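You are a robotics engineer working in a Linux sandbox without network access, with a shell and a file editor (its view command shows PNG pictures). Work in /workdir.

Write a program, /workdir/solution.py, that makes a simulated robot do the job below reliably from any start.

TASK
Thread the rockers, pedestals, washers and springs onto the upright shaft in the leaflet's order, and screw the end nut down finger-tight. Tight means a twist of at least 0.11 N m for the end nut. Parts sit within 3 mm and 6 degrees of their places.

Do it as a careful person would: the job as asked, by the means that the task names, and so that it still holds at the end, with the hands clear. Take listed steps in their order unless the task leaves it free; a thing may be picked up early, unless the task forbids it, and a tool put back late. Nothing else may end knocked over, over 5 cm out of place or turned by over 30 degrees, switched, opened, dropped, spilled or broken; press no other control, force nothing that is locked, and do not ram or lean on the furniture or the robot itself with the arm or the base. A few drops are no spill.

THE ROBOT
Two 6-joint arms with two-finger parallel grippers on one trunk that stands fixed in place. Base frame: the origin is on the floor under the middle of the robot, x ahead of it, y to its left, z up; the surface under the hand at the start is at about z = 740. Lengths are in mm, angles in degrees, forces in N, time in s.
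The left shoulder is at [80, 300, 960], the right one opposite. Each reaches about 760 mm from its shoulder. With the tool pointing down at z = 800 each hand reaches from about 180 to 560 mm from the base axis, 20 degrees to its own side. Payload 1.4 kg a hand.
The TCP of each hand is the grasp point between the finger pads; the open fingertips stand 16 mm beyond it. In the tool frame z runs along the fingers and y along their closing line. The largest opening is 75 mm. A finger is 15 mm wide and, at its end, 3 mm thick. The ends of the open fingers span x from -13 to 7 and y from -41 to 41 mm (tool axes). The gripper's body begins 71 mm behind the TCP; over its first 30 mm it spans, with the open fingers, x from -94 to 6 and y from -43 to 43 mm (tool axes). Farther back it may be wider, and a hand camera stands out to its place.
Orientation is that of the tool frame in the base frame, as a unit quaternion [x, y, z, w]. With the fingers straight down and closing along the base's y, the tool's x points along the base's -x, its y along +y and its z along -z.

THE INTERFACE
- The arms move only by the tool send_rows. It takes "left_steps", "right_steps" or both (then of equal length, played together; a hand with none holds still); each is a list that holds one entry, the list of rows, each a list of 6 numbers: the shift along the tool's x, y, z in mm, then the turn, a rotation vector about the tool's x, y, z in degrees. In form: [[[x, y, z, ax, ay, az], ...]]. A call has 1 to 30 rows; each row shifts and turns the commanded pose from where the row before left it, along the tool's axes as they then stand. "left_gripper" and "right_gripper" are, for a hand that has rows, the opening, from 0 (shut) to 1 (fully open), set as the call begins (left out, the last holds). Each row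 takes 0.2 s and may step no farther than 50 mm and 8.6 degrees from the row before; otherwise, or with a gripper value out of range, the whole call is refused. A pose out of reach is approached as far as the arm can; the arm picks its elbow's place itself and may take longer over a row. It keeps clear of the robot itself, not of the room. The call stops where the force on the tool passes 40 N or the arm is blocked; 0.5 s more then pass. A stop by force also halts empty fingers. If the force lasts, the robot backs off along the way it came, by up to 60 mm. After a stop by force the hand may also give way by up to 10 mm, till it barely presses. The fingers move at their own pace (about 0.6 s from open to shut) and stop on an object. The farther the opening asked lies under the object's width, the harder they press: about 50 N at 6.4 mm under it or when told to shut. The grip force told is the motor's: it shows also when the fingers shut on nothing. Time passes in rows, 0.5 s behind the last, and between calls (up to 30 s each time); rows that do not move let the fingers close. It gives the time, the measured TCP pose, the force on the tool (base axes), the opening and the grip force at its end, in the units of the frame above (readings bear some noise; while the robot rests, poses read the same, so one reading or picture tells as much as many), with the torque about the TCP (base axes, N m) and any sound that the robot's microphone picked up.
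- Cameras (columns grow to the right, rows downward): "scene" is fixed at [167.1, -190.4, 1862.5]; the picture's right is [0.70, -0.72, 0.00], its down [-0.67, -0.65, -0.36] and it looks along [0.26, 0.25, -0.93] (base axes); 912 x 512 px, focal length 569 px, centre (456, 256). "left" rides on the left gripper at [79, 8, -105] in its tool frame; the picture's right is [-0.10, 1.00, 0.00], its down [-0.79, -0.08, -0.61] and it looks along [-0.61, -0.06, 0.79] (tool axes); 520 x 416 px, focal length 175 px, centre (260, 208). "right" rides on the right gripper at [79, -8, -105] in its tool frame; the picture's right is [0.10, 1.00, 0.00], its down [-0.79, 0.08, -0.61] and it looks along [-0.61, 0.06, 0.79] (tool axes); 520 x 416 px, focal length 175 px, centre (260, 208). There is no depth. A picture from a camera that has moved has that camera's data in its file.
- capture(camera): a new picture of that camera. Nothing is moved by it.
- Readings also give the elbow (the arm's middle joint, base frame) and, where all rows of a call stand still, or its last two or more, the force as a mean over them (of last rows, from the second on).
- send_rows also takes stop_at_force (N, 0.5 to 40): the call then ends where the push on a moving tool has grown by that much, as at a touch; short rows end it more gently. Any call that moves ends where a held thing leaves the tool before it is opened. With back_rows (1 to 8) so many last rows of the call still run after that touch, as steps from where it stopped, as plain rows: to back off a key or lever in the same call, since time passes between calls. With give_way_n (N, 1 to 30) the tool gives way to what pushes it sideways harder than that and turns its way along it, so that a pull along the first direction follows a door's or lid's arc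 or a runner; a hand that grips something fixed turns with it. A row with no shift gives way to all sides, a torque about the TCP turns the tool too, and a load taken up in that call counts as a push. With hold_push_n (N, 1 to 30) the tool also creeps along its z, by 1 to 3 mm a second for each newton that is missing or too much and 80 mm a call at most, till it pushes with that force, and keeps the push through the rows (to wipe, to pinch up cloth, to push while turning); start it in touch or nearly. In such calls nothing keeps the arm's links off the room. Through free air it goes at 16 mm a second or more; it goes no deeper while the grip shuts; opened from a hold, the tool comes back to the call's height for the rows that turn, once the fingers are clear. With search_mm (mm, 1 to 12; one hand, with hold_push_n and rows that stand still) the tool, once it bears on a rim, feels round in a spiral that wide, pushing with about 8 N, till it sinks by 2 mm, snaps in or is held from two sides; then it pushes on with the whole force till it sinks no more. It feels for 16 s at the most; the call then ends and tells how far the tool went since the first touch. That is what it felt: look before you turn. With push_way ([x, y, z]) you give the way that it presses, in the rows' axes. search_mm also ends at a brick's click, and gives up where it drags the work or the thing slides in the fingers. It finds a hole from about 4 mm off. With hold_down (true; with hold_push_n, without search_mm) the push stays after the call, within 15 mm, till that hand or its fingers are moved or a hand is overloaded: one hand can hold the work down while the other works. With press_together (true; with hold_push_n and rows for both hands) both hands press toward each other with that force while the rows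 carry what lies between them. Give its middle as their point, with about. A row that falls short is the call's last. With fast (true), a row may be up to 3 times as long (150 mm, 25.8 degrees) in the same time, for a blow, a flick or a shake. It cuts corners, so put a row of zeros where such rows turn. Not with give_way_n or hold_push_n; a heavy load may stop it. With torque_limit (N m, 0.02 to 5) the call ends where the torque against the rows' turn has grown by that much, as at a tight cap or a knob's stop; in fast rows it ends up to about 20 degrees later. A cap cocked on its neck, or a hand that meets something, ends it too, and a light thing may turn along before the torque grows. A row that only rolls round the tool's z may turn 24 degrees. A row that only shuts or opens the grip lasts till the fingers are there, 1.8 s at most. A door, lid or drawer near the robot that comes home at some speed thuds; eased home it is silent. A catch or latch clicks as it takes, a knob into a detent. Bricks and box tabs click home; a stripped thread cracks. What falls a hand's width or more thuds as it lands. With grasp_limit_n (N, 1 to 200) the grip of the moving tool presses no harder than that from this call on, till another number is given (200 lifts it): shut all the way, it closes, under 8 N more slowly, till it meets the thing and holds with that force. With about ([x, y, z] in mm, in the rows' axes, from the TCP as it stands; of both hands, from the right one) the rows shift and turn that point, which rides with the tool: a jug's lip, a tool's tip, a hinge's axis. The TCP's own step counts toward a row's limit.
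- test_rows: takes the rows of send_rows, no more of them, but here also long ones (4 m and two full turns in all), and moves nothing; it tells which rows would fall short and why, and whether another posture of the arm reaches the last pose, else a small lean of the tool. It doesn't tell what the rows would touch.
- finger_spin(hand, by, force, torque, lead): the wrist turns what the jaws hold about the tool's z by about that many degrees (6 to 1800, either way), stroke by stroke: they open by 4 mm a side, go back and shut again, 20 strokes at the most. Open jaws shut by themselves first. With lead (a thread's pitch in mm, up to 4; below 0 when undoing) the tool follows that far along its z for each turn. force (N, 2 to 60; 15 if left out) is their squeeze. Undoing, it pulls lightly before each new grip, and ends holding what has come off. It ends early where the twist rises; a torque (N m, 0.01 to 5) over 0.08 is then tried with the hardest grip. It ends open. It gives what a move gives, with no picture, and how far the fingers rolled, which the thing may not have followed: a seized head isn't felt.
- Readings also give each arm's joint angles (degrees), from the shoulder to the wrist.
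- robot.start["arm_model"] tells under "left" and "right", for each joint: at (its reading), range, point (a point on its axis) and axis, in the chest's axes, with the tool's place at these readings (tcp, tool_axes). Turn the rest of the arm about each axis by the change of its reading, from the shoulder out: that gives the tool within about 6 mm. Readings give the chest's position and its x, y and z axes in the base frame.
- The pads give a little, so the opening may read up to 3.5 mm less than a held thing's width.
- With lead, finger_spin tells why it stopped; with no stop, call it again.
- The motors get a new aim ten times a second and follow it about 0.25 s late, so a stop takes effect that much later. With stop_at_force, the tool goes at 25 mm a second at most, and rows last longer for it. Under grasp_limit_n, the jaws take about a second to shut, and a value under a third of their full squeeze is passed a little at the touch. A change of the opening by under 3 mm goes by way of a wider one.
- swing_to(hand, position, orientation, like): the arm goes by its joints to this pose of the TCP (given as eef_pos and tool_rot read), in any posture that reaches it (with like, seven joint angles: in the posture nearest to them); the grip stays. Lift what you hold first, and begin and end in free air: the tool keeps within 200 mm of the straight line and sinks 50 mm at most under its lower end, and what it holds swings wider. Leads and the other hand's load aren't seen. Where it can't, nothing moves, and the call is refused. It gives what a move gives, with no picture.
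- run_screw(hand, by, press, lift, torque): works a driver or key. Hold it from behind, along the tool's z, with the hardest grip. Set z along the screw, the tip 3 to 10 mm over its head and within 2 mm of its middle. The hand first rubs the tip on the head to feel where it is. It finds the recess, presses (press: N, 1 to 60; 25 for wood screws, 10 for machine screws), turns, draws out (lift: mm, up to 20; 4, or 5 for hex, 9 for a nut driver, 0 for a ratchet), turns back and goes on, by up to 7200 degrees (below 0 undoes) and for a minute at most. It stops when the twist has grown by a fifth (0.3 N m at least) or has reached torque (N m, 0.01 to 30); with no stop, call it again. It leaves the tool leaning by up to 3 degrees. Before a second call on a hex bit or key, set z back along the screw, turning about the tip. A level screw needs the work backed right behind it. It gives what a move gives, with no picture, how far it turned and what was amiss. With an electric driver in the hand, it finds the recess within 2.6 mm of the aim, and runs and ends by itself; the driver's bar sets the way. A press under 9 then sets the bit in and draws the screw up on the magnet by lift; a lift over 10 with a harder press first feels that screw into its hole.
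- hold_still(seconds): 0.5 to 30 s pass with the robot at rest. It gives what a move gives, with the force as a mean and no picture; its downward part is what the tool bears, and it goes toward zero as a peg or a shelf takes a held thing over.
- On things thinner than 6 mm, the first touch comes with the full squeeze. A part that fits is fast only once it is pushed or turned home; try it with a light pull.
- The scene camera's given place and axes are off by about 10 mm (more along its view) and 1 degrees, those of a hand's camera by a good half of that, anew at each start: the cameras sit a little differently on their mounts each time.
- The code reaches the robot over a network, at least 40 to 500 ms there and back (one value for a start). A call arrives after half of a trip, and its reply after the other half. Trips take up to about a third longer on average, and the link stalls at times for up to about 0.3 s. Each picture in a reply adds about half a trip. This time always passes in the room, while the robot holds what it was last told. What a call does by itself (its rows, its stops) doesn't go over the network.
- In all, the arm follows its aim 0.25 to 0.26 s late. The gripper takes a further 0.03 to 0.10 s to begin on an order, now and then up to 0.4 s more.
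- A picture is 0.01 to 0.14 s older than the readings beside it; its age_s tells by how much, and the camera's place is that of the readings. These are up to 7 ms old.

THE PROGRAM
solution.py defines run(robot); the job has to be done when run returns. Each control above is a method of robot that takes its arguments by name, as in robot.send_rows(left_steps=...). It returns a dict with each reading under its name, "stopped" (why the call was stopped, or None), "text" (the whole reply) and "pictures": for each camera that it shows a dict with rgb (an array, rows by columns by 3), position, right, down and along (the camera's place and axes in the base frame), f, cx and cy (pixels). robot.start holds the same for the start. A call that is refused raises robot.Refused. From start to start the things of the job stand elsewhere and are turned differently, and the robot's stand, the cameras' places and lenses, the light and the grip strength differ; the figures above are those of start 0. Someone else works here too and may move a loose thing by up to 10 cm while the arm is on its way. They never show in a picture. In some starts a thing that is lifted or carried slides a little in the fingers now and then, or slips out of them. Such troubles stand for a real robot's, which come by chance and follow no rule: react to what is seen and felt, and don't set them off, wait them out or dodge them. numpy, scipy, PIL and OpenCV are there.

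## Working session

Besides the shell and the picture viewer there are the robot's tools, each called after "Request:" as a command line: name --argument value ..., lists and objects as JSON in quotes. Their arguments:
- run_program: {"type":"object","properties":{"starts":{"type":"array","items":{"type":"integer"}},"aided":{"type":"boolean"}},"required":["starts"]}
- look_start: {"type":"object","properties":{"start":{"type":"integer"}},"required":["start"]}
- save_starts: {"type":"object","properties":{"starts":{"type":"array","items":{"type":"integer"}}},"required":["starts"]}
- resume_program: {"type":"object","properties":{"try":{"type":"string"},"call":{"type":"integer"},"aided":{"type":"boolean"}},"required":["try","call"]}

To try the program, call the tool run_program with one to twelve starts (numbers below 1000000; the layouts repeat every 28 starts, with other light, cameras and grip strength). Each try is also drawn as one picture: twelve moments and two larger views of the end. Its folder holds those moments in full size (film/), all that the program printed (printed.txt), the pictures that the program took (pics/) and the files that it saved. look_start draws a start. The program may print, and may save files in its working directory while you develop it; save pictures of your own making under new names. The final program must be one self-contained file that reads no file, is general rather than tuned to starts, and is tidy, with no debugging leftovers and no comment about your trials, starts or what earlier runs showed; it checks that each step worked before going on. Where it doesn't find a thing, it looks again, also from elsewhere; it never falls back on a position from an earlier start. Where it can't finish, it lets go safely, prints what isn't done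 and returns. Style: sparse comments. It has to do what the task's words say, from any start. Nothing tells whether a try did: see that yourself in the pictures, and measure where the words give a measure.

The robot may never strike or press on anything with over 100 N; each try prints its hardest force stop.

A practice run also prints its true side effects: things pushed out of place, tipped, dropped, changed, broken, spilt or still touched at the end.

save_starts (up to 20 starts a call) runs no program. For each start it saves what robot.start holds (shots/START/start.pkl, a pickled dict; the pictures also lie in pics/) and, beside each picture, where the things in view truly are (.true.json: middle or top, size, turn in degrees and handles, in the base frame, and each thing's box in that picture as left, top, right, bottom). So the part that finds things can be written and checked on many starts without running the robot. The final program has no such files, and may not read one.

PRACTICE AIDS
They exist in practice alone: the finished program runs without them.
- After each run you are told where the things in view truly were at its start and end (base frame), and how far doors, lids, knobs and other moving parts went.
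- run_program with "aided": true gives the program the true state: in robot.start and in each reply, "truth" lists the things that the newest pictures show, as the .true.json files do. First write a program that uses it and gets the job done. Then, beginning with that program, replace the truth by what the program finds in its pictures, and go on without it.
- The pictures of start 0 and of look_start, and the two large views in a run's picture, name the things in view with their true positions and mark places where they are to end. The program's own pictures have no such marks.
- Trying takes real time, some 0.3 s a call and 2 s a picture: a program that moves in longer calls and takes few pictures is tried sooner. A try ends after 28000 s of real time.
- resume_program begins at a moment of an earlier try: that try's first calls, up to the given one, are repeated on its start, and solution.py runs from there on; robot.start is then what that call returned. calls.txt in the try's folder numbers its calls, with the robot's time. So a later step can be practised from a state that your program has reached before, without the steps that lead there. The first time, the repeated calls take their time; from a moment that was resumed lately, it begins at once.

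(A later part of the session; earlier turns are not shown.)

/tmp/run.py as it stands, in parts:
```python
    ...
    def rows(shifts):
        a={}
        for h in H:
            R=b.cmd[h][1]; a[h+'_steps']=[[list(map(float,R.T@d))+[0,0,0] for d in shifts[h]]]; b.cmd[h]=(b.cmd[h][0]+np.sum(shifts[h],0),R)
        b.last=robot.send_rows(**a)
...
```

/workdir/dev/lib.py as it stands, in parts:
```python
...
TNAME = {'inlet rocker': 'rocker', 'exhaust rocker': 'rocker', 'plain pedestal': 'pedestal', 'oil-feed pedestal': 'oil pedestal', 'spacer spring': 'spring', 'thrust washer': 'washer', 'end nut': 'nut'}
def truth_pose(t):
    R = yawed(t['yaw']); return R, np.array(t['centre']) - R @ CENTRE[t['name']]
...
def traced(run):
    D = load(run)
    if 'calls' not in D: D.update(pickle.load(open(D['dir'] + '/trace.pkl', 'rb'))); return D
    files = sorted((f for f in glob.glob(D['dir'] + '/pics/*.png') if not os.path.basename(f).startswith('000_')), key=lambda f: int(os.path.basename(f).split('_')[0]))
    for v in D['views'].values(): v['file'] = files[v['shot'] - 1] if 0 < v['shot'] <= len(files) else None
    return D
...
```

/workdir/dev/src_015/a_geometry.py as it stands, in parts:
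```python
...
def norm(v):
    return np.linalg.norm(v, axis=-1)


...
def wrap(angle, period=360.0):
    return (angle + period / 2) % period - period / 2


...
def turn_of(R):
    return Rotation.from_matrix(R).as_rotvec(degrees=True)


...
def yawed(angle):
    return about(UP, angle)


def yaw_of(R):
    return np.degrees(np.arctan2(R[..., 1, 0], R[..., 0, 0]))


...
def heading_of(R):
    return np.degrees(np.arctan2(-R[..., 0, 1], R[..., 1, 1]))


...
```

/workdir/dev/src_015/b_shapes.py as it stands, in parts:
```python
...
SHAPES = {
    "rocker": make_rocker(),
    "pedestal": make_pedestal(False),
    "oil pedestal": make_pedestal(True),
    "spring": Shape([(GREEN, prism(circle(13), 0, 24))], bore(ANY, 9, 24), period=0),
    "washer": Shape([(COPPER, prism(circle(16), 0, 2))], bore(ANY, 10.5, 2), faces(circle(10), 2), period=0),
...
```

```bash
cd /workdir && export OMP_NUM_THREADS=1 && cat > dev/slides.py <<'EOF'
# error of the load estimate in the hand's heading frame (ahead, left, up) at the first look by the shaft: python3 dev/slides.py RUN...
exec(open('/workdir/dev/lib.py').read())
for run in sys.argv[1:]:
    D = traced(run); rows = []
    for T in D['tracks']:
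        if T['where'] == 'check_load':
            i = T['call']; tr = [x for x in D['log'][i - 1][2].get('truth') or [] if x['name'] in TNAME and norm(truth_pose(x)[1] - T['t0']) < 30 and TNAME[x['name']] == T['name']]
            if tr and (not rows or rows[-1][0] < i):
                R, t = truth_pose(tr[0]); H = yawed(heading_of(T['tool'][1]))
                rows.append((i, T['name'][:6], H.T @ (t - T['t0']), H.T @ (T['t'] - T['t0']), tr[0]['tilt'], np.degrees(np.arccos(T['R0'][2, 2])), H.T @ turn_of(T['R'] @ T['R0'].T), wrap(tr[0]['yaw'] - yaw_of(T['R0'])) if SHAPES[T['name']].period else 0, T['support']))
    E = np.array([r[2] for r in rows]); print(run, len(rows), 'mean', E.mean(0), 'sd', E.std(0), 'after', (E - [r[3] for r in rows]).std(0))
    for r in rows:
        if norm(r[2] - E.mean(0)) > 3.5 or abs(r[4] - r[5]) > 2.5 or abs(r[7]) > 3 or r[8] < .6 or abs(r[6][1]) > 2.5: print('  ', r[0], r[1], 'true', r[2], 'seen', r[3], 'tilt true %d est %.1f' % r[4:6], 'seen', r[6], 'dyaw %.0f s%.2f' % r[7:9])
EOF
python3 dev/slides.py 016_start9 016_start11 016_start0 016_start5 017_start0 017_start11
```

```text
016_start9 16 mean [ 2.5  0.7 -1.4] sd [3.1 1.  0.8] after [3.1 1.  0.6]
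   73 rocker true [-2.9 -0.7 -0.9] seen [-0.6  0.   0.2] tilt true 0 est 0.1 seen [ 0.1 -0.5  0.6] dyaw 1 s0.68
   90 rocker true [-2.6 -1.4 -0.2] seen [-0.5 -0.3  1.4] tilt true 2 est 1.6 seen [-0.4 -2.   1.5] dyaw 1 s0.67
   151 rocker true [-0.4 -1.5 -0.8] seen [-0.2 -0.1  0.9] tilt true 2 est 1.5 seen [-0.5 -1.4  0.5] dyaw -1 s0.86
   207 spring true [-3.8  0.7 -1.1] seen [0.7 0.9 0. ] tilt true 4 est 4.1 seen [ 1.2 -3.1 -0. ] dyaw 0 s0.85
   285 washer true [ 4.9  1.  -1.7] seen [-0.1 -0.1  0.1] tilt true 4 est 0.9 seen [ 0.  -0.5 -0. ] dyaw 0 s0.93
   299 washer true [ 4.8  1.2 -1.9] seen [-0.1 -0.   0.2] tilt true 6 est 1.1 seen [ 0.5 -0.9  0. ] dyaw 0 s0.84
   313 washer true [ 4.8  1.8 -1.2] seen [-0.1 -0.   0.6] tilt true 8 est 1.1 seen [ 0.   1.3 -0. ] dyaw 0 s0.84
   327 washer true [ 4.9  1.5 -1.7] seen [-0.1  0.   0.1] tilt true 7 est 0.9 seen [-0.3 -0.1 -0. ] dyaw 0 s0.93
   340 washer true [ 4.9  1.1 -2. ] seen [-0.1 -0.1  0.5] tilt true 8 est 0.9 seen [0.8 0.1 0. ] dyaw 0 s0.83
   354 washer true [ 5.   0.8 -2.4] seen [-0.1 -0.   0.2] tilt true 9 est 0.9 seen [-0.1 -0.1 -0. ] dyaw 0 s0.91
016_start11 23 mean [ 0.1  1.1 -0.2] sd [1.8 0.9 1. ] after [1.8 0.9 1.5]
   150 spring true [-2.2  0.9  0.8] seen [0.1 0.1 1.4] tilt true 1 est 0.8 seen [ 0.9 -2.8 -0. ] dyaw 0 s0.94
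   261 rocker true [ 2.2 -0.  -1.5] seen [ 0.6  0.1 -1.8] tilt true 1 est 0.5 seen [ 0.2  1.5 -1. ] dyaw -0 s0.54
   363 washer true [ 1.9  1.5 -0.3] seen [-0.   0.1  1. ] tilt true 3 est 1.0 seen [-0.7  5.8  0. ] dyaw 0 s0.89
   403 rocker true [ 0.6  0.9 -1.2] seen [-0.3 -0.2  0.7] tilt true 1 est 0.6 seen [-0.1 -2.5 -0.2] dyaw -1 s0.51
   421 rocker true [0.5 1.3 0.5] seen [-0.1  0.4 -4.8] tilt true 3 est 1.8 seen [-0.4  3.4 -1.3] dyaw -1 s0.66
   478 rocker true [ 3.8  0.8 -1. ] seen [ 1.   0.  -0.6] tilt true 0 est 0.6 seen [-0.2 -2.   0.6] dyaw -0 s0.62
016_start0 16 mean [ 0.9  1.4 -0.8] sd [1.3 0.8 0.7] after [1.2 0.8 0.6]
   60 rocker true [ 1.4 -0.9 -0.3] seen [-0.3 -1.3 -0. ] tilt true 0 est 0.5 seen [ 0.  -3.1  1.1] dyaw -1 s0.61
   279 washer true [ 1.9  1.3 -1.7] seen [-0.1 -0.   0.1] tilt true 4 est 1.1 seen [ 0.  -0.1 -0. ] dyaw 0 s0.97
   292 washer true [ 1.9  2.4 -0.3] seen [-0.1  0.   0. ] tilt true 4 est 1.3 seen [ 0.  -0.1  0. ] dyaw 0 s0.95
016_start5 2 mean [ 0.7  1.9 -1. ] sd [1.3 0.1 0.6] after [1.4 0.4 0.7]
017_start0 3 mean [-0.1  1.1 -0.6] sd [1.8 1.3 0.3] after [2.  0.7 0.8]
   79 rocker true [ 0.5 -0.7 -0.7] seen [ 0.  -1.  -1.8] tilt true 1 est 0.2 seen [0.1 1.7 0.7] dyaw -1 s0.54
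017_start11 2 mean [ 0.2  1.3 -0.8] sd [0.3 0.2 0.1] after [0.5 0.  0.2]
```

```bash
cd /workdir && export OMP_NUM_THREADS=1 && cat > dev/picks.py <<'EOF'
exec(open('/workdir/dev/lib.py').read())
A = []
for run in sys.argv[1:]:
    D = traced(run); TR = D['tracks']
    for k, T in enumerate(TR):
        if T['where'] == 'pick':
            Hv = [x for x in TR[:k] if x['where'] == 'hover'][-1]; L = [x for x in TR[k:] if x['where'] == 'check_load'][:1]
            tr = [x for x in D['log'][T['call'] - 1][2].get('truth') or [] if x['name'] in TNAME and norm(truth_pose(x)[1] - T['t0']) < 12]
            if not tr or not L or L[0]['call'] > T['call'] + 9: continue
            t = truth_pose(tr[0])[1]; H = yawed(heading_of(T['tool'][1])); L = L[0]
            t2 = [x for x in D['log'][L['call'] - 1][2].get('truth') or [] if x['name'] in TNAME and norm(truth_pose(x)[1] - L['t0']) < 12]
            if not t2 or L['t0'][2] < 1000: continue
            le = yawed(heading_of(L['tool'][1])).T @ (truth_pose(t2[0])[1] - L['t0'])
            e = [H.T @ (t - x) for x in (Hv['t0'], Hv['t'], T['t'] if T['support'] > .45 else Hv['t'])]
            A.append((T['name'], run[-3:], D['views'][T['call']]['arm'][0], *e, le))
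for a in sorted(A, key=lambda a: a[0]): print(a[0][:6], a[1], a[2], 'prior', a[3], 'hover', a[4], 'low', a[5], 'load', a[6], '| with hover %.1f prior %.1f' % (a[6][0] + a[4][0] - a[5][0], a[6][0] + a[3][0] - a[5][0]))
EOF
python3 dev/picks.py 016_start9 016_start11 016_start0 016_start5 017_start0 017_start11
```

```text
oil pe t11 r prior [0.6 0.5 0. ] hover [ 0.4 -0.1  1.1] low [ 0.3 -0.3  1.6] load [-2.3  3.2 -0.7] | with hover -2.2 prior -2.0
pedest rt9 r prior [-0.6  2.1  0. ] hover [-0.1  2.5  0.2] low [ 0.6  1.9 -0.2] load [ 0.4  1.3 -1. ] | with hover -0.3 prior -0.8
pedest t11 r prior [-0.2  0.7  0. ] hover [-0.   0.2  1.1] low [0.4 0.3 1.2] load [-3.1  1.5 -1.3] | with hover -3.6 prior -3.7
pedest t11 r prior [-0.5  0.1  0. ] hover [-1.5  0.9 -0.4] low [-0.3  0.1 -0.3] load [-2.1  2.2 -1.6] | with hover -3.2 prior -2.2
pedest rt0 r prior [-0.4 -0.2  0. ] hover [0.3 0.2 0.6] low [-0.9  0.2  1.5] load [-1.5  2.  -0.2] | with hover -0.3 prior -1.0
pedest rt5 r prior [-0.3  1.1  0. ] hover [-0.2  1.2  0.3] low [-0.7  1.9  0.6] load [-0.6  2.  -1.6] | with hover -0.1 prior -0.2
rocker rt9 l prior [-0.4 -1.3  0. ] hover [-0.5 -1.1 -0.4] low [-3.1 -0.6  1.4] load [-2.6 -1.4 -0.2] | with hover 0.0 prior 0.2
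rocker rt9 l prior [-3.2 -1.2  0. ] hover [-1.1 -1.5  0.2] low [-2.5 -1.6  1.1] load [-0.4 -1.5 -0.8] | with hover 1.0 prior -1.1
rocker t11 r prior [ 1.5 -1.7  0. ] hover [ 0.9 -3.1 -0.8] low [ 2.7 -3.1 -2. ] load [ 0.5  1.3 -0.2] | with hover -1.3 prior -0.7
rocker t11 r prior [-1.  -1.4  0. ] hover [-3.  -3.6 -0.6] low [ 0.6 -2.5 -2.7] load [2.6 1.9 1. ] | with hover -1.1 prior 1.0
rocker t11 l prior [-1.5 -1.3  0. ] hover [ 0.1 -0.9  0.5] low [-1.6 -1.   1.8] load [ 1.9 -0.3 -1.1] | with hover 3.6 prior 2.0
rocker t11 l prior [ 1.1 -0.3  0. ] hover [ 0.9 -0.4 -0.1] low [-2.2 -0.1  1.7] load [-1.2  0.1 -0.8] | with hover 1.9 prior 2.0
rocker t11 r prior [ 1.  -0.9  0. ] hover [ 2.1 -2.3 -0.4] low [ 2.3 -2.5 -0.9] load [0.5 1.3 0.5] | with hover 0.3 prior -0.8
rocker t11 l prior [-0.8  0.   0. ] hover [-1.   0.1  0.2] low [-2.1 -0.1  1.3] load [ 0.4 -0.3  0.7] | with hover 1.5 prior 1.6
rocker rt0 r prior [ 0.6 -0.6  0. ] hover [ 0.7 -1.7  0.2] low [ 1.5 -2.  -0.8] load [2.4 1.5 0.2] | with hover 1.6 prior 1.5
rocker rt0 r prior [0.7 0.3 0. ] hover [ 0.8  0.9 -0.6] low [-0.1  0.8  0. ] load [-0.4  1.1 -0.9] | with hover 0.4 prior 0.4
rocker rt5 r prior [0.2 0.7 0. ] hover [-0.2  0.2 -0.4] low [ 1.1 -0.2 -0.8] load [ 1.9  1.9 -0.4] | with hover 0.6 prior 1.0
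rocker rt0 r prior [-0.4 -0.2  0. ] hover [-0.1 -1.4 -0.3] low [ 0.5 -1.6 -0.4] load [ 1.8  2.6 -0.8] | with hover 1.3 prior 1.0
rocker t11 r prior [ 1.7 -1.6  0. ] hover [ 0.3 -2.7 -0.7] low [ 3.  -3.1 -2.3] load [ 0.5  1.5 -0.7] | with hover -2.2 prior -0.9
spring rt9 r prior [-0.9  0.2  0. ] hover [-4.2 -0.7  1.4] low [-3.8 -0.4 -0.5] load [-3.8  0.7 -1.1] | with hover -4.3 prior -1.0
spring t11 r prior [0.2 0.5 0. ] hover [-1.  -0.8  2.5] low [-2.  -0.2  1.7] load [-2.2  0.9  0.8] | with hover -1.3 prior -0.1
spring t11 l prior [0.2 1.5 0. ] hover [-5.5  0.7  0. ] low [-6.7  1.3 -0.5] load [-2.3  0.5  1. ] | with hover -1.1 prior 4.5
washer rt9 r prior [-1.3  0.1  0. ] hover [-0.7  0.2 -0.4] low [-0.8  0.2 -0.2] load [ 2.6  1.5 -0.2] | with hover 2.8 prior 2.2
washer rt9 r prior [-1.1  1.2  0. ] hover [-1.8  2.2 -0.1] low [ 2.6  1.9 -3. ] load [ 4.8  1.5 -3.5] | with hover 0.4 prior 1.1
washer t11 r prior [0.3 0.8 0. ] hover [0.9 1.  0.5] low [1.2 0.9 0.5] load [-0.3  1.6  1.6] | with hover -0.5 prior -1.1
washer t11 r prior [0.4 0.2 0. ] hover [1.  0.3 0.2] low [ 0.1 -0.1  1. ] load [-0.8  1.2  0.9] | with hover 0.1 prior -0.6
washer t11 r prior [-0.4  0.2  0. ] hover [-1.7  0.4  0.3] low [-1.8 -1.1  0.8] load [-0.5  1.3  1.4] | with hover -0.4 prior 0.9
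washer t11 r prior [0.1 0.3 0. ] hover [-0.1  0.7  1.1] low [ 2.  -0.2  0.1] load [ 1.2  0.5 -0.4] | with hover -0.9 prior -0.7
washer t11 r prior [-0.4 -0.1  0. ] hover [-0.7 -1.8 -0.3] low [-1.4 -1.2  0.4] load [-0.2  1.4 -0.3] | with hover 0.5 prior 0.8
washer rt0 r prior [0.2 0.6 0. ] hover [-0.8 -0.5  0.1] low [ 3.2 -0.9 -2.3] load [ 0.6  2.  -2.7] | with hover -3.5 prior -2.4
washer rt0 r prior [0.3 0.4 0. ] hover [-0.6 -0.5  0.1] low [-1.1 -0.7  0.6] load [-2.6  1.3 -0.2] | with hover -2.0 prior -1.1
washer t11 r prior [0.1 0.7 0. ] hover [ 0.8  0.2 -0.1] low [ 0.8  0.2 -0.1] load [-0.1  1.  -0.9] | with hover -0.1 prior -0.8
```

```bash
cd /workdir && wc -l src/*.py && cat src/a_geometry.py src/b_shapes.py
```

```text
  158 src/a_geometry.py
  140 src/b_shapes.py
  253 src/c_view.py
  173 src/d_arm.py
  164 src/e_bench.py
  274 src/f_survey.py
  200 src/g_plan.py
  348 src/h_job.py
    4 src/z_run.py
 1714 total
"""Stacks the rocker shaft and screws its end nut down. Lengths in mm, angles in degrees."""
from copy import copy
from dataclasses import dataclass, field, replace
from itertools import product

import cv2
import numpy as np
from scipy.sparse.csgraph import dijkstra
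from scipy.spatial import ConvexHull
from scipy.spatial.transform import Rotation

TABLE = 740.0
UP = np.array([0.0, 0.0, 1.0])


class Trouble(Exception):
    """A step did not work; the caller may look again and retry."""


# ---------------------------------------------------------------- geometry

def norm(v):
    return np.linalg.norm(v, axis=-1)


def unit(v):
    return v / np.maximum(norm(v), 1e-9)[..., None]


def wrap(angle, period=360.0):
    return (angle + period / 2) % period - period / 2


def rotation(vector):
    return Rotation.from_rotvec(vector, degrees=True).as_matrix()


def turn_of(R):
    return Rotation.from_matrix(R).as_rotvec(degrees=True)


def about(axis, angle):
    """Rotation matrices about one axis, for any array of angles."""
    a = np.radians(angle)[..., None, None]
    K = np.cross(np.eye(3), axis)
    return np.eye(3) + np.sin(a) * K + (1 - np.cos(a)) * (K @ K)


def angle_about(axis, a, b):
    return np.degrees(np.arctan2(np.cross(a, b) @ axis, (a * b).sum(-1) - (a @ axis) * (b @ axis)))


def apply(R, v):
    return (R @ np.asarray(v, float)[..., None])[..., 0]


def yawed(angle):
    return about(UP, angle)


def yaw_of(R):
    return np.degrees(np.arctan2(R[..., 1, 0], R[..., 0, 0]))


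def forward(heading):
    return yawed(heading)[..., 0]


def tool(heading, tilt):
    """Fingers leaning forward from straight down by tilt, with their closing line level."""
    return yawed(heading) @ about([0, -1, 0], tilt) @ np.diag([-1.0, 1.0, -1.0])


def heading_of(R):
    return np.degrees(np.arctan2(-R[..., 0, 1], R[..., 1, 1]))


def tilt_of(R):
    return np.degrees(np.arctan2(-R[..., 2, 0], -R[..., 2, 2]))


def grid(*axes):
    return [a.ravel().astype(float) for a in np.meshgrid(*axes, indexing="ij")]


def circle(radius, n=32):
    return radius * forward(np.arange(n) * 360 / n)[:, :2]


def box(x0, x1, y0, y1):
    return np.array([[x0, y0], [x1, y0], [x1, y1], [x0, y1]], float)


def level(outline, z):
    return np.c_[outline, np.full(len(outline), float(z))]


def prism(outline, z0, z1):
    return np.vstack([level(outline, z0), level(outline, z1)])


def rod(x, z, radius, y0, y1, n=12):
    return prism(circle(radius, n) + [x, z], y0, y1)[:, [0, 2, 1]]


class Chain:
    """Forward and inverse kinematics of one arm, for arrays of poses."""
    JOINTS = [0, 1, 3, 4, 5, 6]

    def __init__(self, model, chest):
        self.at, self.range, point, axis = (
            np.array(model[key], float)[self.JOINTS] for key in ("at", "range", "point", "axis"))
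        self.point, self.axis = point + chest, unit(axis)
        self.tcp = np.array(model["tcp"]) + chest
        self.R = Rotation.from_matrix(np.array(model["tool_axes"]).T).as_matrix()
        self.wrist = self.point[5] + self.axis[5] * ((self.point[4] - self.point[5]) @ self.axis[5])

    def frames(self, q):
        """TCP, tool axes, and each joint's point and axis."""
        R, t = np.broadcast_to(np.eye(3), q.shape[:-1] + (3, 3)), np.zeros(3)
        points, axes = [], []
        for i in range(6):
            points.append(R @ self.point[i] + t)
            axes.append(R @ self.axis[i])
            R = R @ about(self.axis[i], q[..., i] - self.at[i])
            t = points[-1] - R @ self.point[i]
        return R @ self.tcp + t, R @ self.R, np.stack(points, -2), np.stack(axes, -2)

    def pose(self, q):
        return self.frames(q)[:2]

    def solve(self, p, R):
        """Joint angles, elbow up; a pose out of reach gives a straight elbow."""
        P, A, n = self.point, self.axis, self.axis[1]
        R = R @ self.R.T
        wrist = p + R @ (self.wrist - self.tcp) - P[0]
        d1 = angle_about(A[0], self.wrist - P[0], wrist)
        back = about(A[0], -d1)
        R, wrist = back @ R, apply(back, wrist) + P[0]
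        along = R @ A[5]
        d5 = (np.degrees(np.arcsin(np.clip(along @ n, -1, 1)) - np.arcsin(A[5] @ n))
              * np.sign(np.cross(A[4], A[5]) @ n))
        bent = about(A[4], d5)
        pitch = angle_about(n, bent @ A[5], along)
        pitched = about(n, pitch)
        d6 = angle_about(A[5], A[4], apply(np.swapaxes(pitched @ bent, -1, -2), R @ A[4]))
        goal = wrist - pitched @ (self.wrist - P[3]) - P[1]
        upper, fore = P[2] - P[1], P[3] - P[2]
        cosine = (norm(goal) ** 2 - upper @ upper - fore @ fore) / (2 * norm(upper) * norm(fore))
        d3 = np.degrees(np.arccos(np.clip(cosine, -1, 1))) - angle_about(n, upper, fore)
        d2 = angle_about(n, upper + about(n, d3) @ fore, goal)
        return self.at + np.stack(np.broadcast_arrays(d1, d2, d3, wrap(pitch - d2 - d3), d5, d6), -1)

    def margin(self, q):
        """Degrees to the nearest joint limit or to a nearly straight elbow."""
        low = self.range[:, 0] + [0, 0, 22, 0, 4, 0]
        high = self.range[:, 1] - [0, 0, 10, 0, 4, 0]
        return np.minimum(q - low, high - q).min(-1)


# ---------------------------------------------------------------- shapes

ANY, STEEL, GREEN, WARM, COPPER, BRASS = range(1, 7)


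class Shape:
    """Convex pieces, each of one material, with flat marks on them and creases to follow."""

    def __init__(self, pieces, marks=(), creases=(), period=360, faint=()):
        self.materials = [material for material, _ in pieces]
        self.pieces = [np.asarray(points, float) for _, points in pieces]
        self.marks, self.period, self.faint = marks, period, faint
        self.points = np.vstack(self.pieces)
        self.middle = (self.points.min(0) + self.points.max(0)) / 2
        self.radius = norm(self.points - self.middle).max()
        self.height = self.points[:, 2].max()
        planes = [np.unique(ConvexHull(p).equations.round(5), axis=0) for p in self.pieces]
        self.planes = np.vstack(planes)
        self.first = np.cumsum([0] + [len(p) for p in planes[:-1]])
        self.starts = np.vstack([np.zeros((0, 3)), *creases])
        self.ends = np.vstack([np.zeros((0, 3))] + [np.roll(c, -1, 0) for c in creases])

    def hides(self, eye, points, grow=0.0):
        """Which points lie behind or inside the shape, all in its own frame."""
        rays = points - eye
        normal, offset = self.planes[:, :3], self.planes[:, 3] - grow
        slope = rays @ normal.T
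        slope[np.abs(slope) < 1e-9] = 1e-9
        along = -(normal @ eye + offset) / slope
        enter = np.maximum.reduceat(np.where(slope < 0, along, -np.inf), self.first, 1)
        leave = np.minimum.reduceat(np.where(slope > 0, along, np.inf), self.first, 1)
        return ((enter < leave) & (enter < 1 - 0.4 / norm(rays)[:, None]) & (leave > 0)).any(1)

    def distance(self, points):
        return np.maximum.reduceat(points @ self.planes[:, :3].T + self.planes[:, 3], self.first, 1).min(1)

    def edges(self, view, R, t, gap=2.0):
        """Points on the visible outlines and creases, with their normals in the picture."""
        starts, ends = [self.starts], [self.ends]
        for k, piece in enumerate(self.pieces):
            pixels, depth = view.project(piece @ R.T + t)
            if k not in self.faint and depth.min() > 15:
                hull = cv2.convexHull(pixels.astype(np.float32), returnPoints=False).ravel()
                starts.append(piece[hull])
                ends.append(piece[np.roll(hull, -1)])
        a, b = np.vstack(starts), np.vstack(ends)
        (ua, za), (ub, zb) = view.project(a @ R.T + t), view.project(b @ R.T + t)
        size = np.where(np.minimum(za, zb) > 15, np.minimum(norm(ub - ua), 600), 0)
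        steps = np.arange(gap / 2, size.sum(), gap)
        i = np.minimum(np.searchsorted(np.cumsum(size), steps), len(size) - 1)
        points = b[i] - ((np.cumsum(size)[i] - steps) / size[i])[:, None] * (b - a)[i]
        normals = unit((ub - ua)[i])[:, ::-1] * [1, -1]
        seen = ~self.hides(R.T @ (view.eye - t), points, -0.15)
        return points[seen], normals[seen]

    def paint(self, view, R, t, corner, size):
        """The materials as the view would show them, in a window of the picture."""
        image = np.zeros((size[1], size[0]), np.uint8)
        eye = R.T @ (view.eye - t)
        layers = [(norm(p.mean(0) - eye), m, p) for m, p in zip(self.materials, self.pieces)]
        layers.sort(key=lambda layer: (layer[1] == ANY, -layer[0]))
        layers += [(0, m, p) for m, p, side in self.marks if side * (eye[2] - p[0, 2]) > 0]
        for _, material, points in layers:
            pixels, depth = view.project(points @ R.T + t)
            if depth.min() > 5:
                pixels = np.clip(pixels - corner - 0.5, -2000, 2000)
                pixels += 0.4 * unit(pixels.mean(0) - pixels)
                hull = cv2.convexHull((pixels * 16).astype(np.int32))
                cv2.fillConvexPoly(image, hull, material, shift=4)
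        return image


def faces(outline, height):
    return [level(outline, 0), level(outline, height)]


def bore(material, radius, height):
    return [(material, face, side) for face, side in zip(faces(circle(radius), height), (-1, 1))]


def make_rocker():
    pieces = [prism(circle(15), 0, 18),
              prism([[12, 8], [43, 3], [47, -1], [38, -4], [12, -8.5]], 3, 15),
              prism([[37.5, -4], [47, -1], [46.5, -7.5], [42, -9.3], [38.5, -8.3]], 3, 15),
              prism([[-12, 7.5], [-25, 6], [-25, -6], [-12, -7.5]], 3.5, 14.5),
              rod(-28, 9, 6, -6, 7), rod(-28, 9, 6.6, 7, 12, 6), rod(-28, 9, 3.6, -14.5, 19)]
    return Shape([(STEEL, p) for p in pieces], bore(ANY, 12.5, 18) + bore(WARM, 9.5, 18),
                 faces(circle(15), 18) + faces(circle(11), 18))


def make_pedestal(nipple):
    arch = circle(16)[:17]
    pieces = [(STEEL, prism(np.vstack([arch, [[-16, -20], [16, -20]]]), 0, 22)),
              (STEEL, prism(box(-27, 27, -31, -20), 0, 22))]
    if nipple:
        pieces += [(BRASS, rod(0, 11, 7.8, 16, 25, 6)), (BRASS, rod(0, 11, 4.3, 25, 36))]
    foot = [[-16, -20], [-27, -20], [-27, -31], [27, -31], [27, -20], [16, -20]]
    return Shape(pieces, bore(ANY, 10.8, 22), faces(np.vstack([arch, foot]), 22) + faces(circle(10.8), 22))


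def make_fixture():
    corner = [[47, 57], [-47, 57], [-47, -57], [47, -57]]
    plate = np.vstack([circle(8, 16)[np.arange(4 * k, 4 * k + 5) % 16] + corner[k] for k in range(4)])
    shaft = np.vstack([prism(circle(9.5), 36, 270), level(circle(7.5), 272)])
    pieces = [(STEEL, prism(plate, 0, 10)), (STEEL, prism(circle(23), 10, 22)), (STEEL, prism(circle(19), 22, 33)),
              (STEEL, prism(circle(15.5), 33, 36)), (ANY, shaft), (ANY, prism(circle(5.9), 272, 288))]
    return Shape(pieces, creases=[level(plate, 10)], period=180, faint=(2, 3))


def make_rack():
    board = box(-22, 22, -126, 126)
    pegs = [prism(circle(12.25) + peg[:2], 6.5, 16) for peg in PEGS]
    return Shape([(WARM, p) for p in [prism(board, 0, 6.5)] + pegs], creases=[level(board, 6.5)],
                 period=180, faint=range(1, 6))


def make_hand(width):
    """The fingers and the body behind them, in the tool's frame."""
    finger = np.array([[5, 0, 14], [-5, 0, 14], [8, 0, 7], [-10, 0, 7], [5, 3, 14], [-5, 3, 14], [8, 5, 6],
                       [-59, 0, -65], [13, 0, -65], [13, 29, -65], [-59, 29, -65]]) + [0, width / 2, 0]
    body = prism(box(-94, 12, -50, 50), -130, -64)
    return Shape([(STEEL, finger), (STEEL, finger * [1, -1, 1]), (STEEL, body)], faint=(2,))


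PEGS = np.array([[0, 52 * k, 16] for k in range(-2, 3)], float)
HEX = circle(11, 6)
SHAPES = {
    "rocker": make_rocker(),
    "pedestal": make_pedestal(False),
    "oil pedestal": make_pedestal(True),
    "spring": Shape([(GREEN, prism(circle(13), 0, 24))], bore(ANY, 9, 24), period=0),
    "washer": Shape([(COPPER, prism(circle(16), 0, 2))], bore(ANY, 10.5, 2), faces(circle(10), 2), period=0),
    "nut": Shape([(BRASS, prism(circle(13), 0, 2)), (BRASS, prism(HEX, 2, 15))], bore(ANY, 5.5, 15),
                 [level(HEX, 15)] + faces(circle(5.6), 15), period=60),
    "fixture": make_fixture(),
    "rack": make_rack(),
}
COLLAR, SHOULDER, TIP = TABLE + 36, TABLE + 272, TABLE + 288
```

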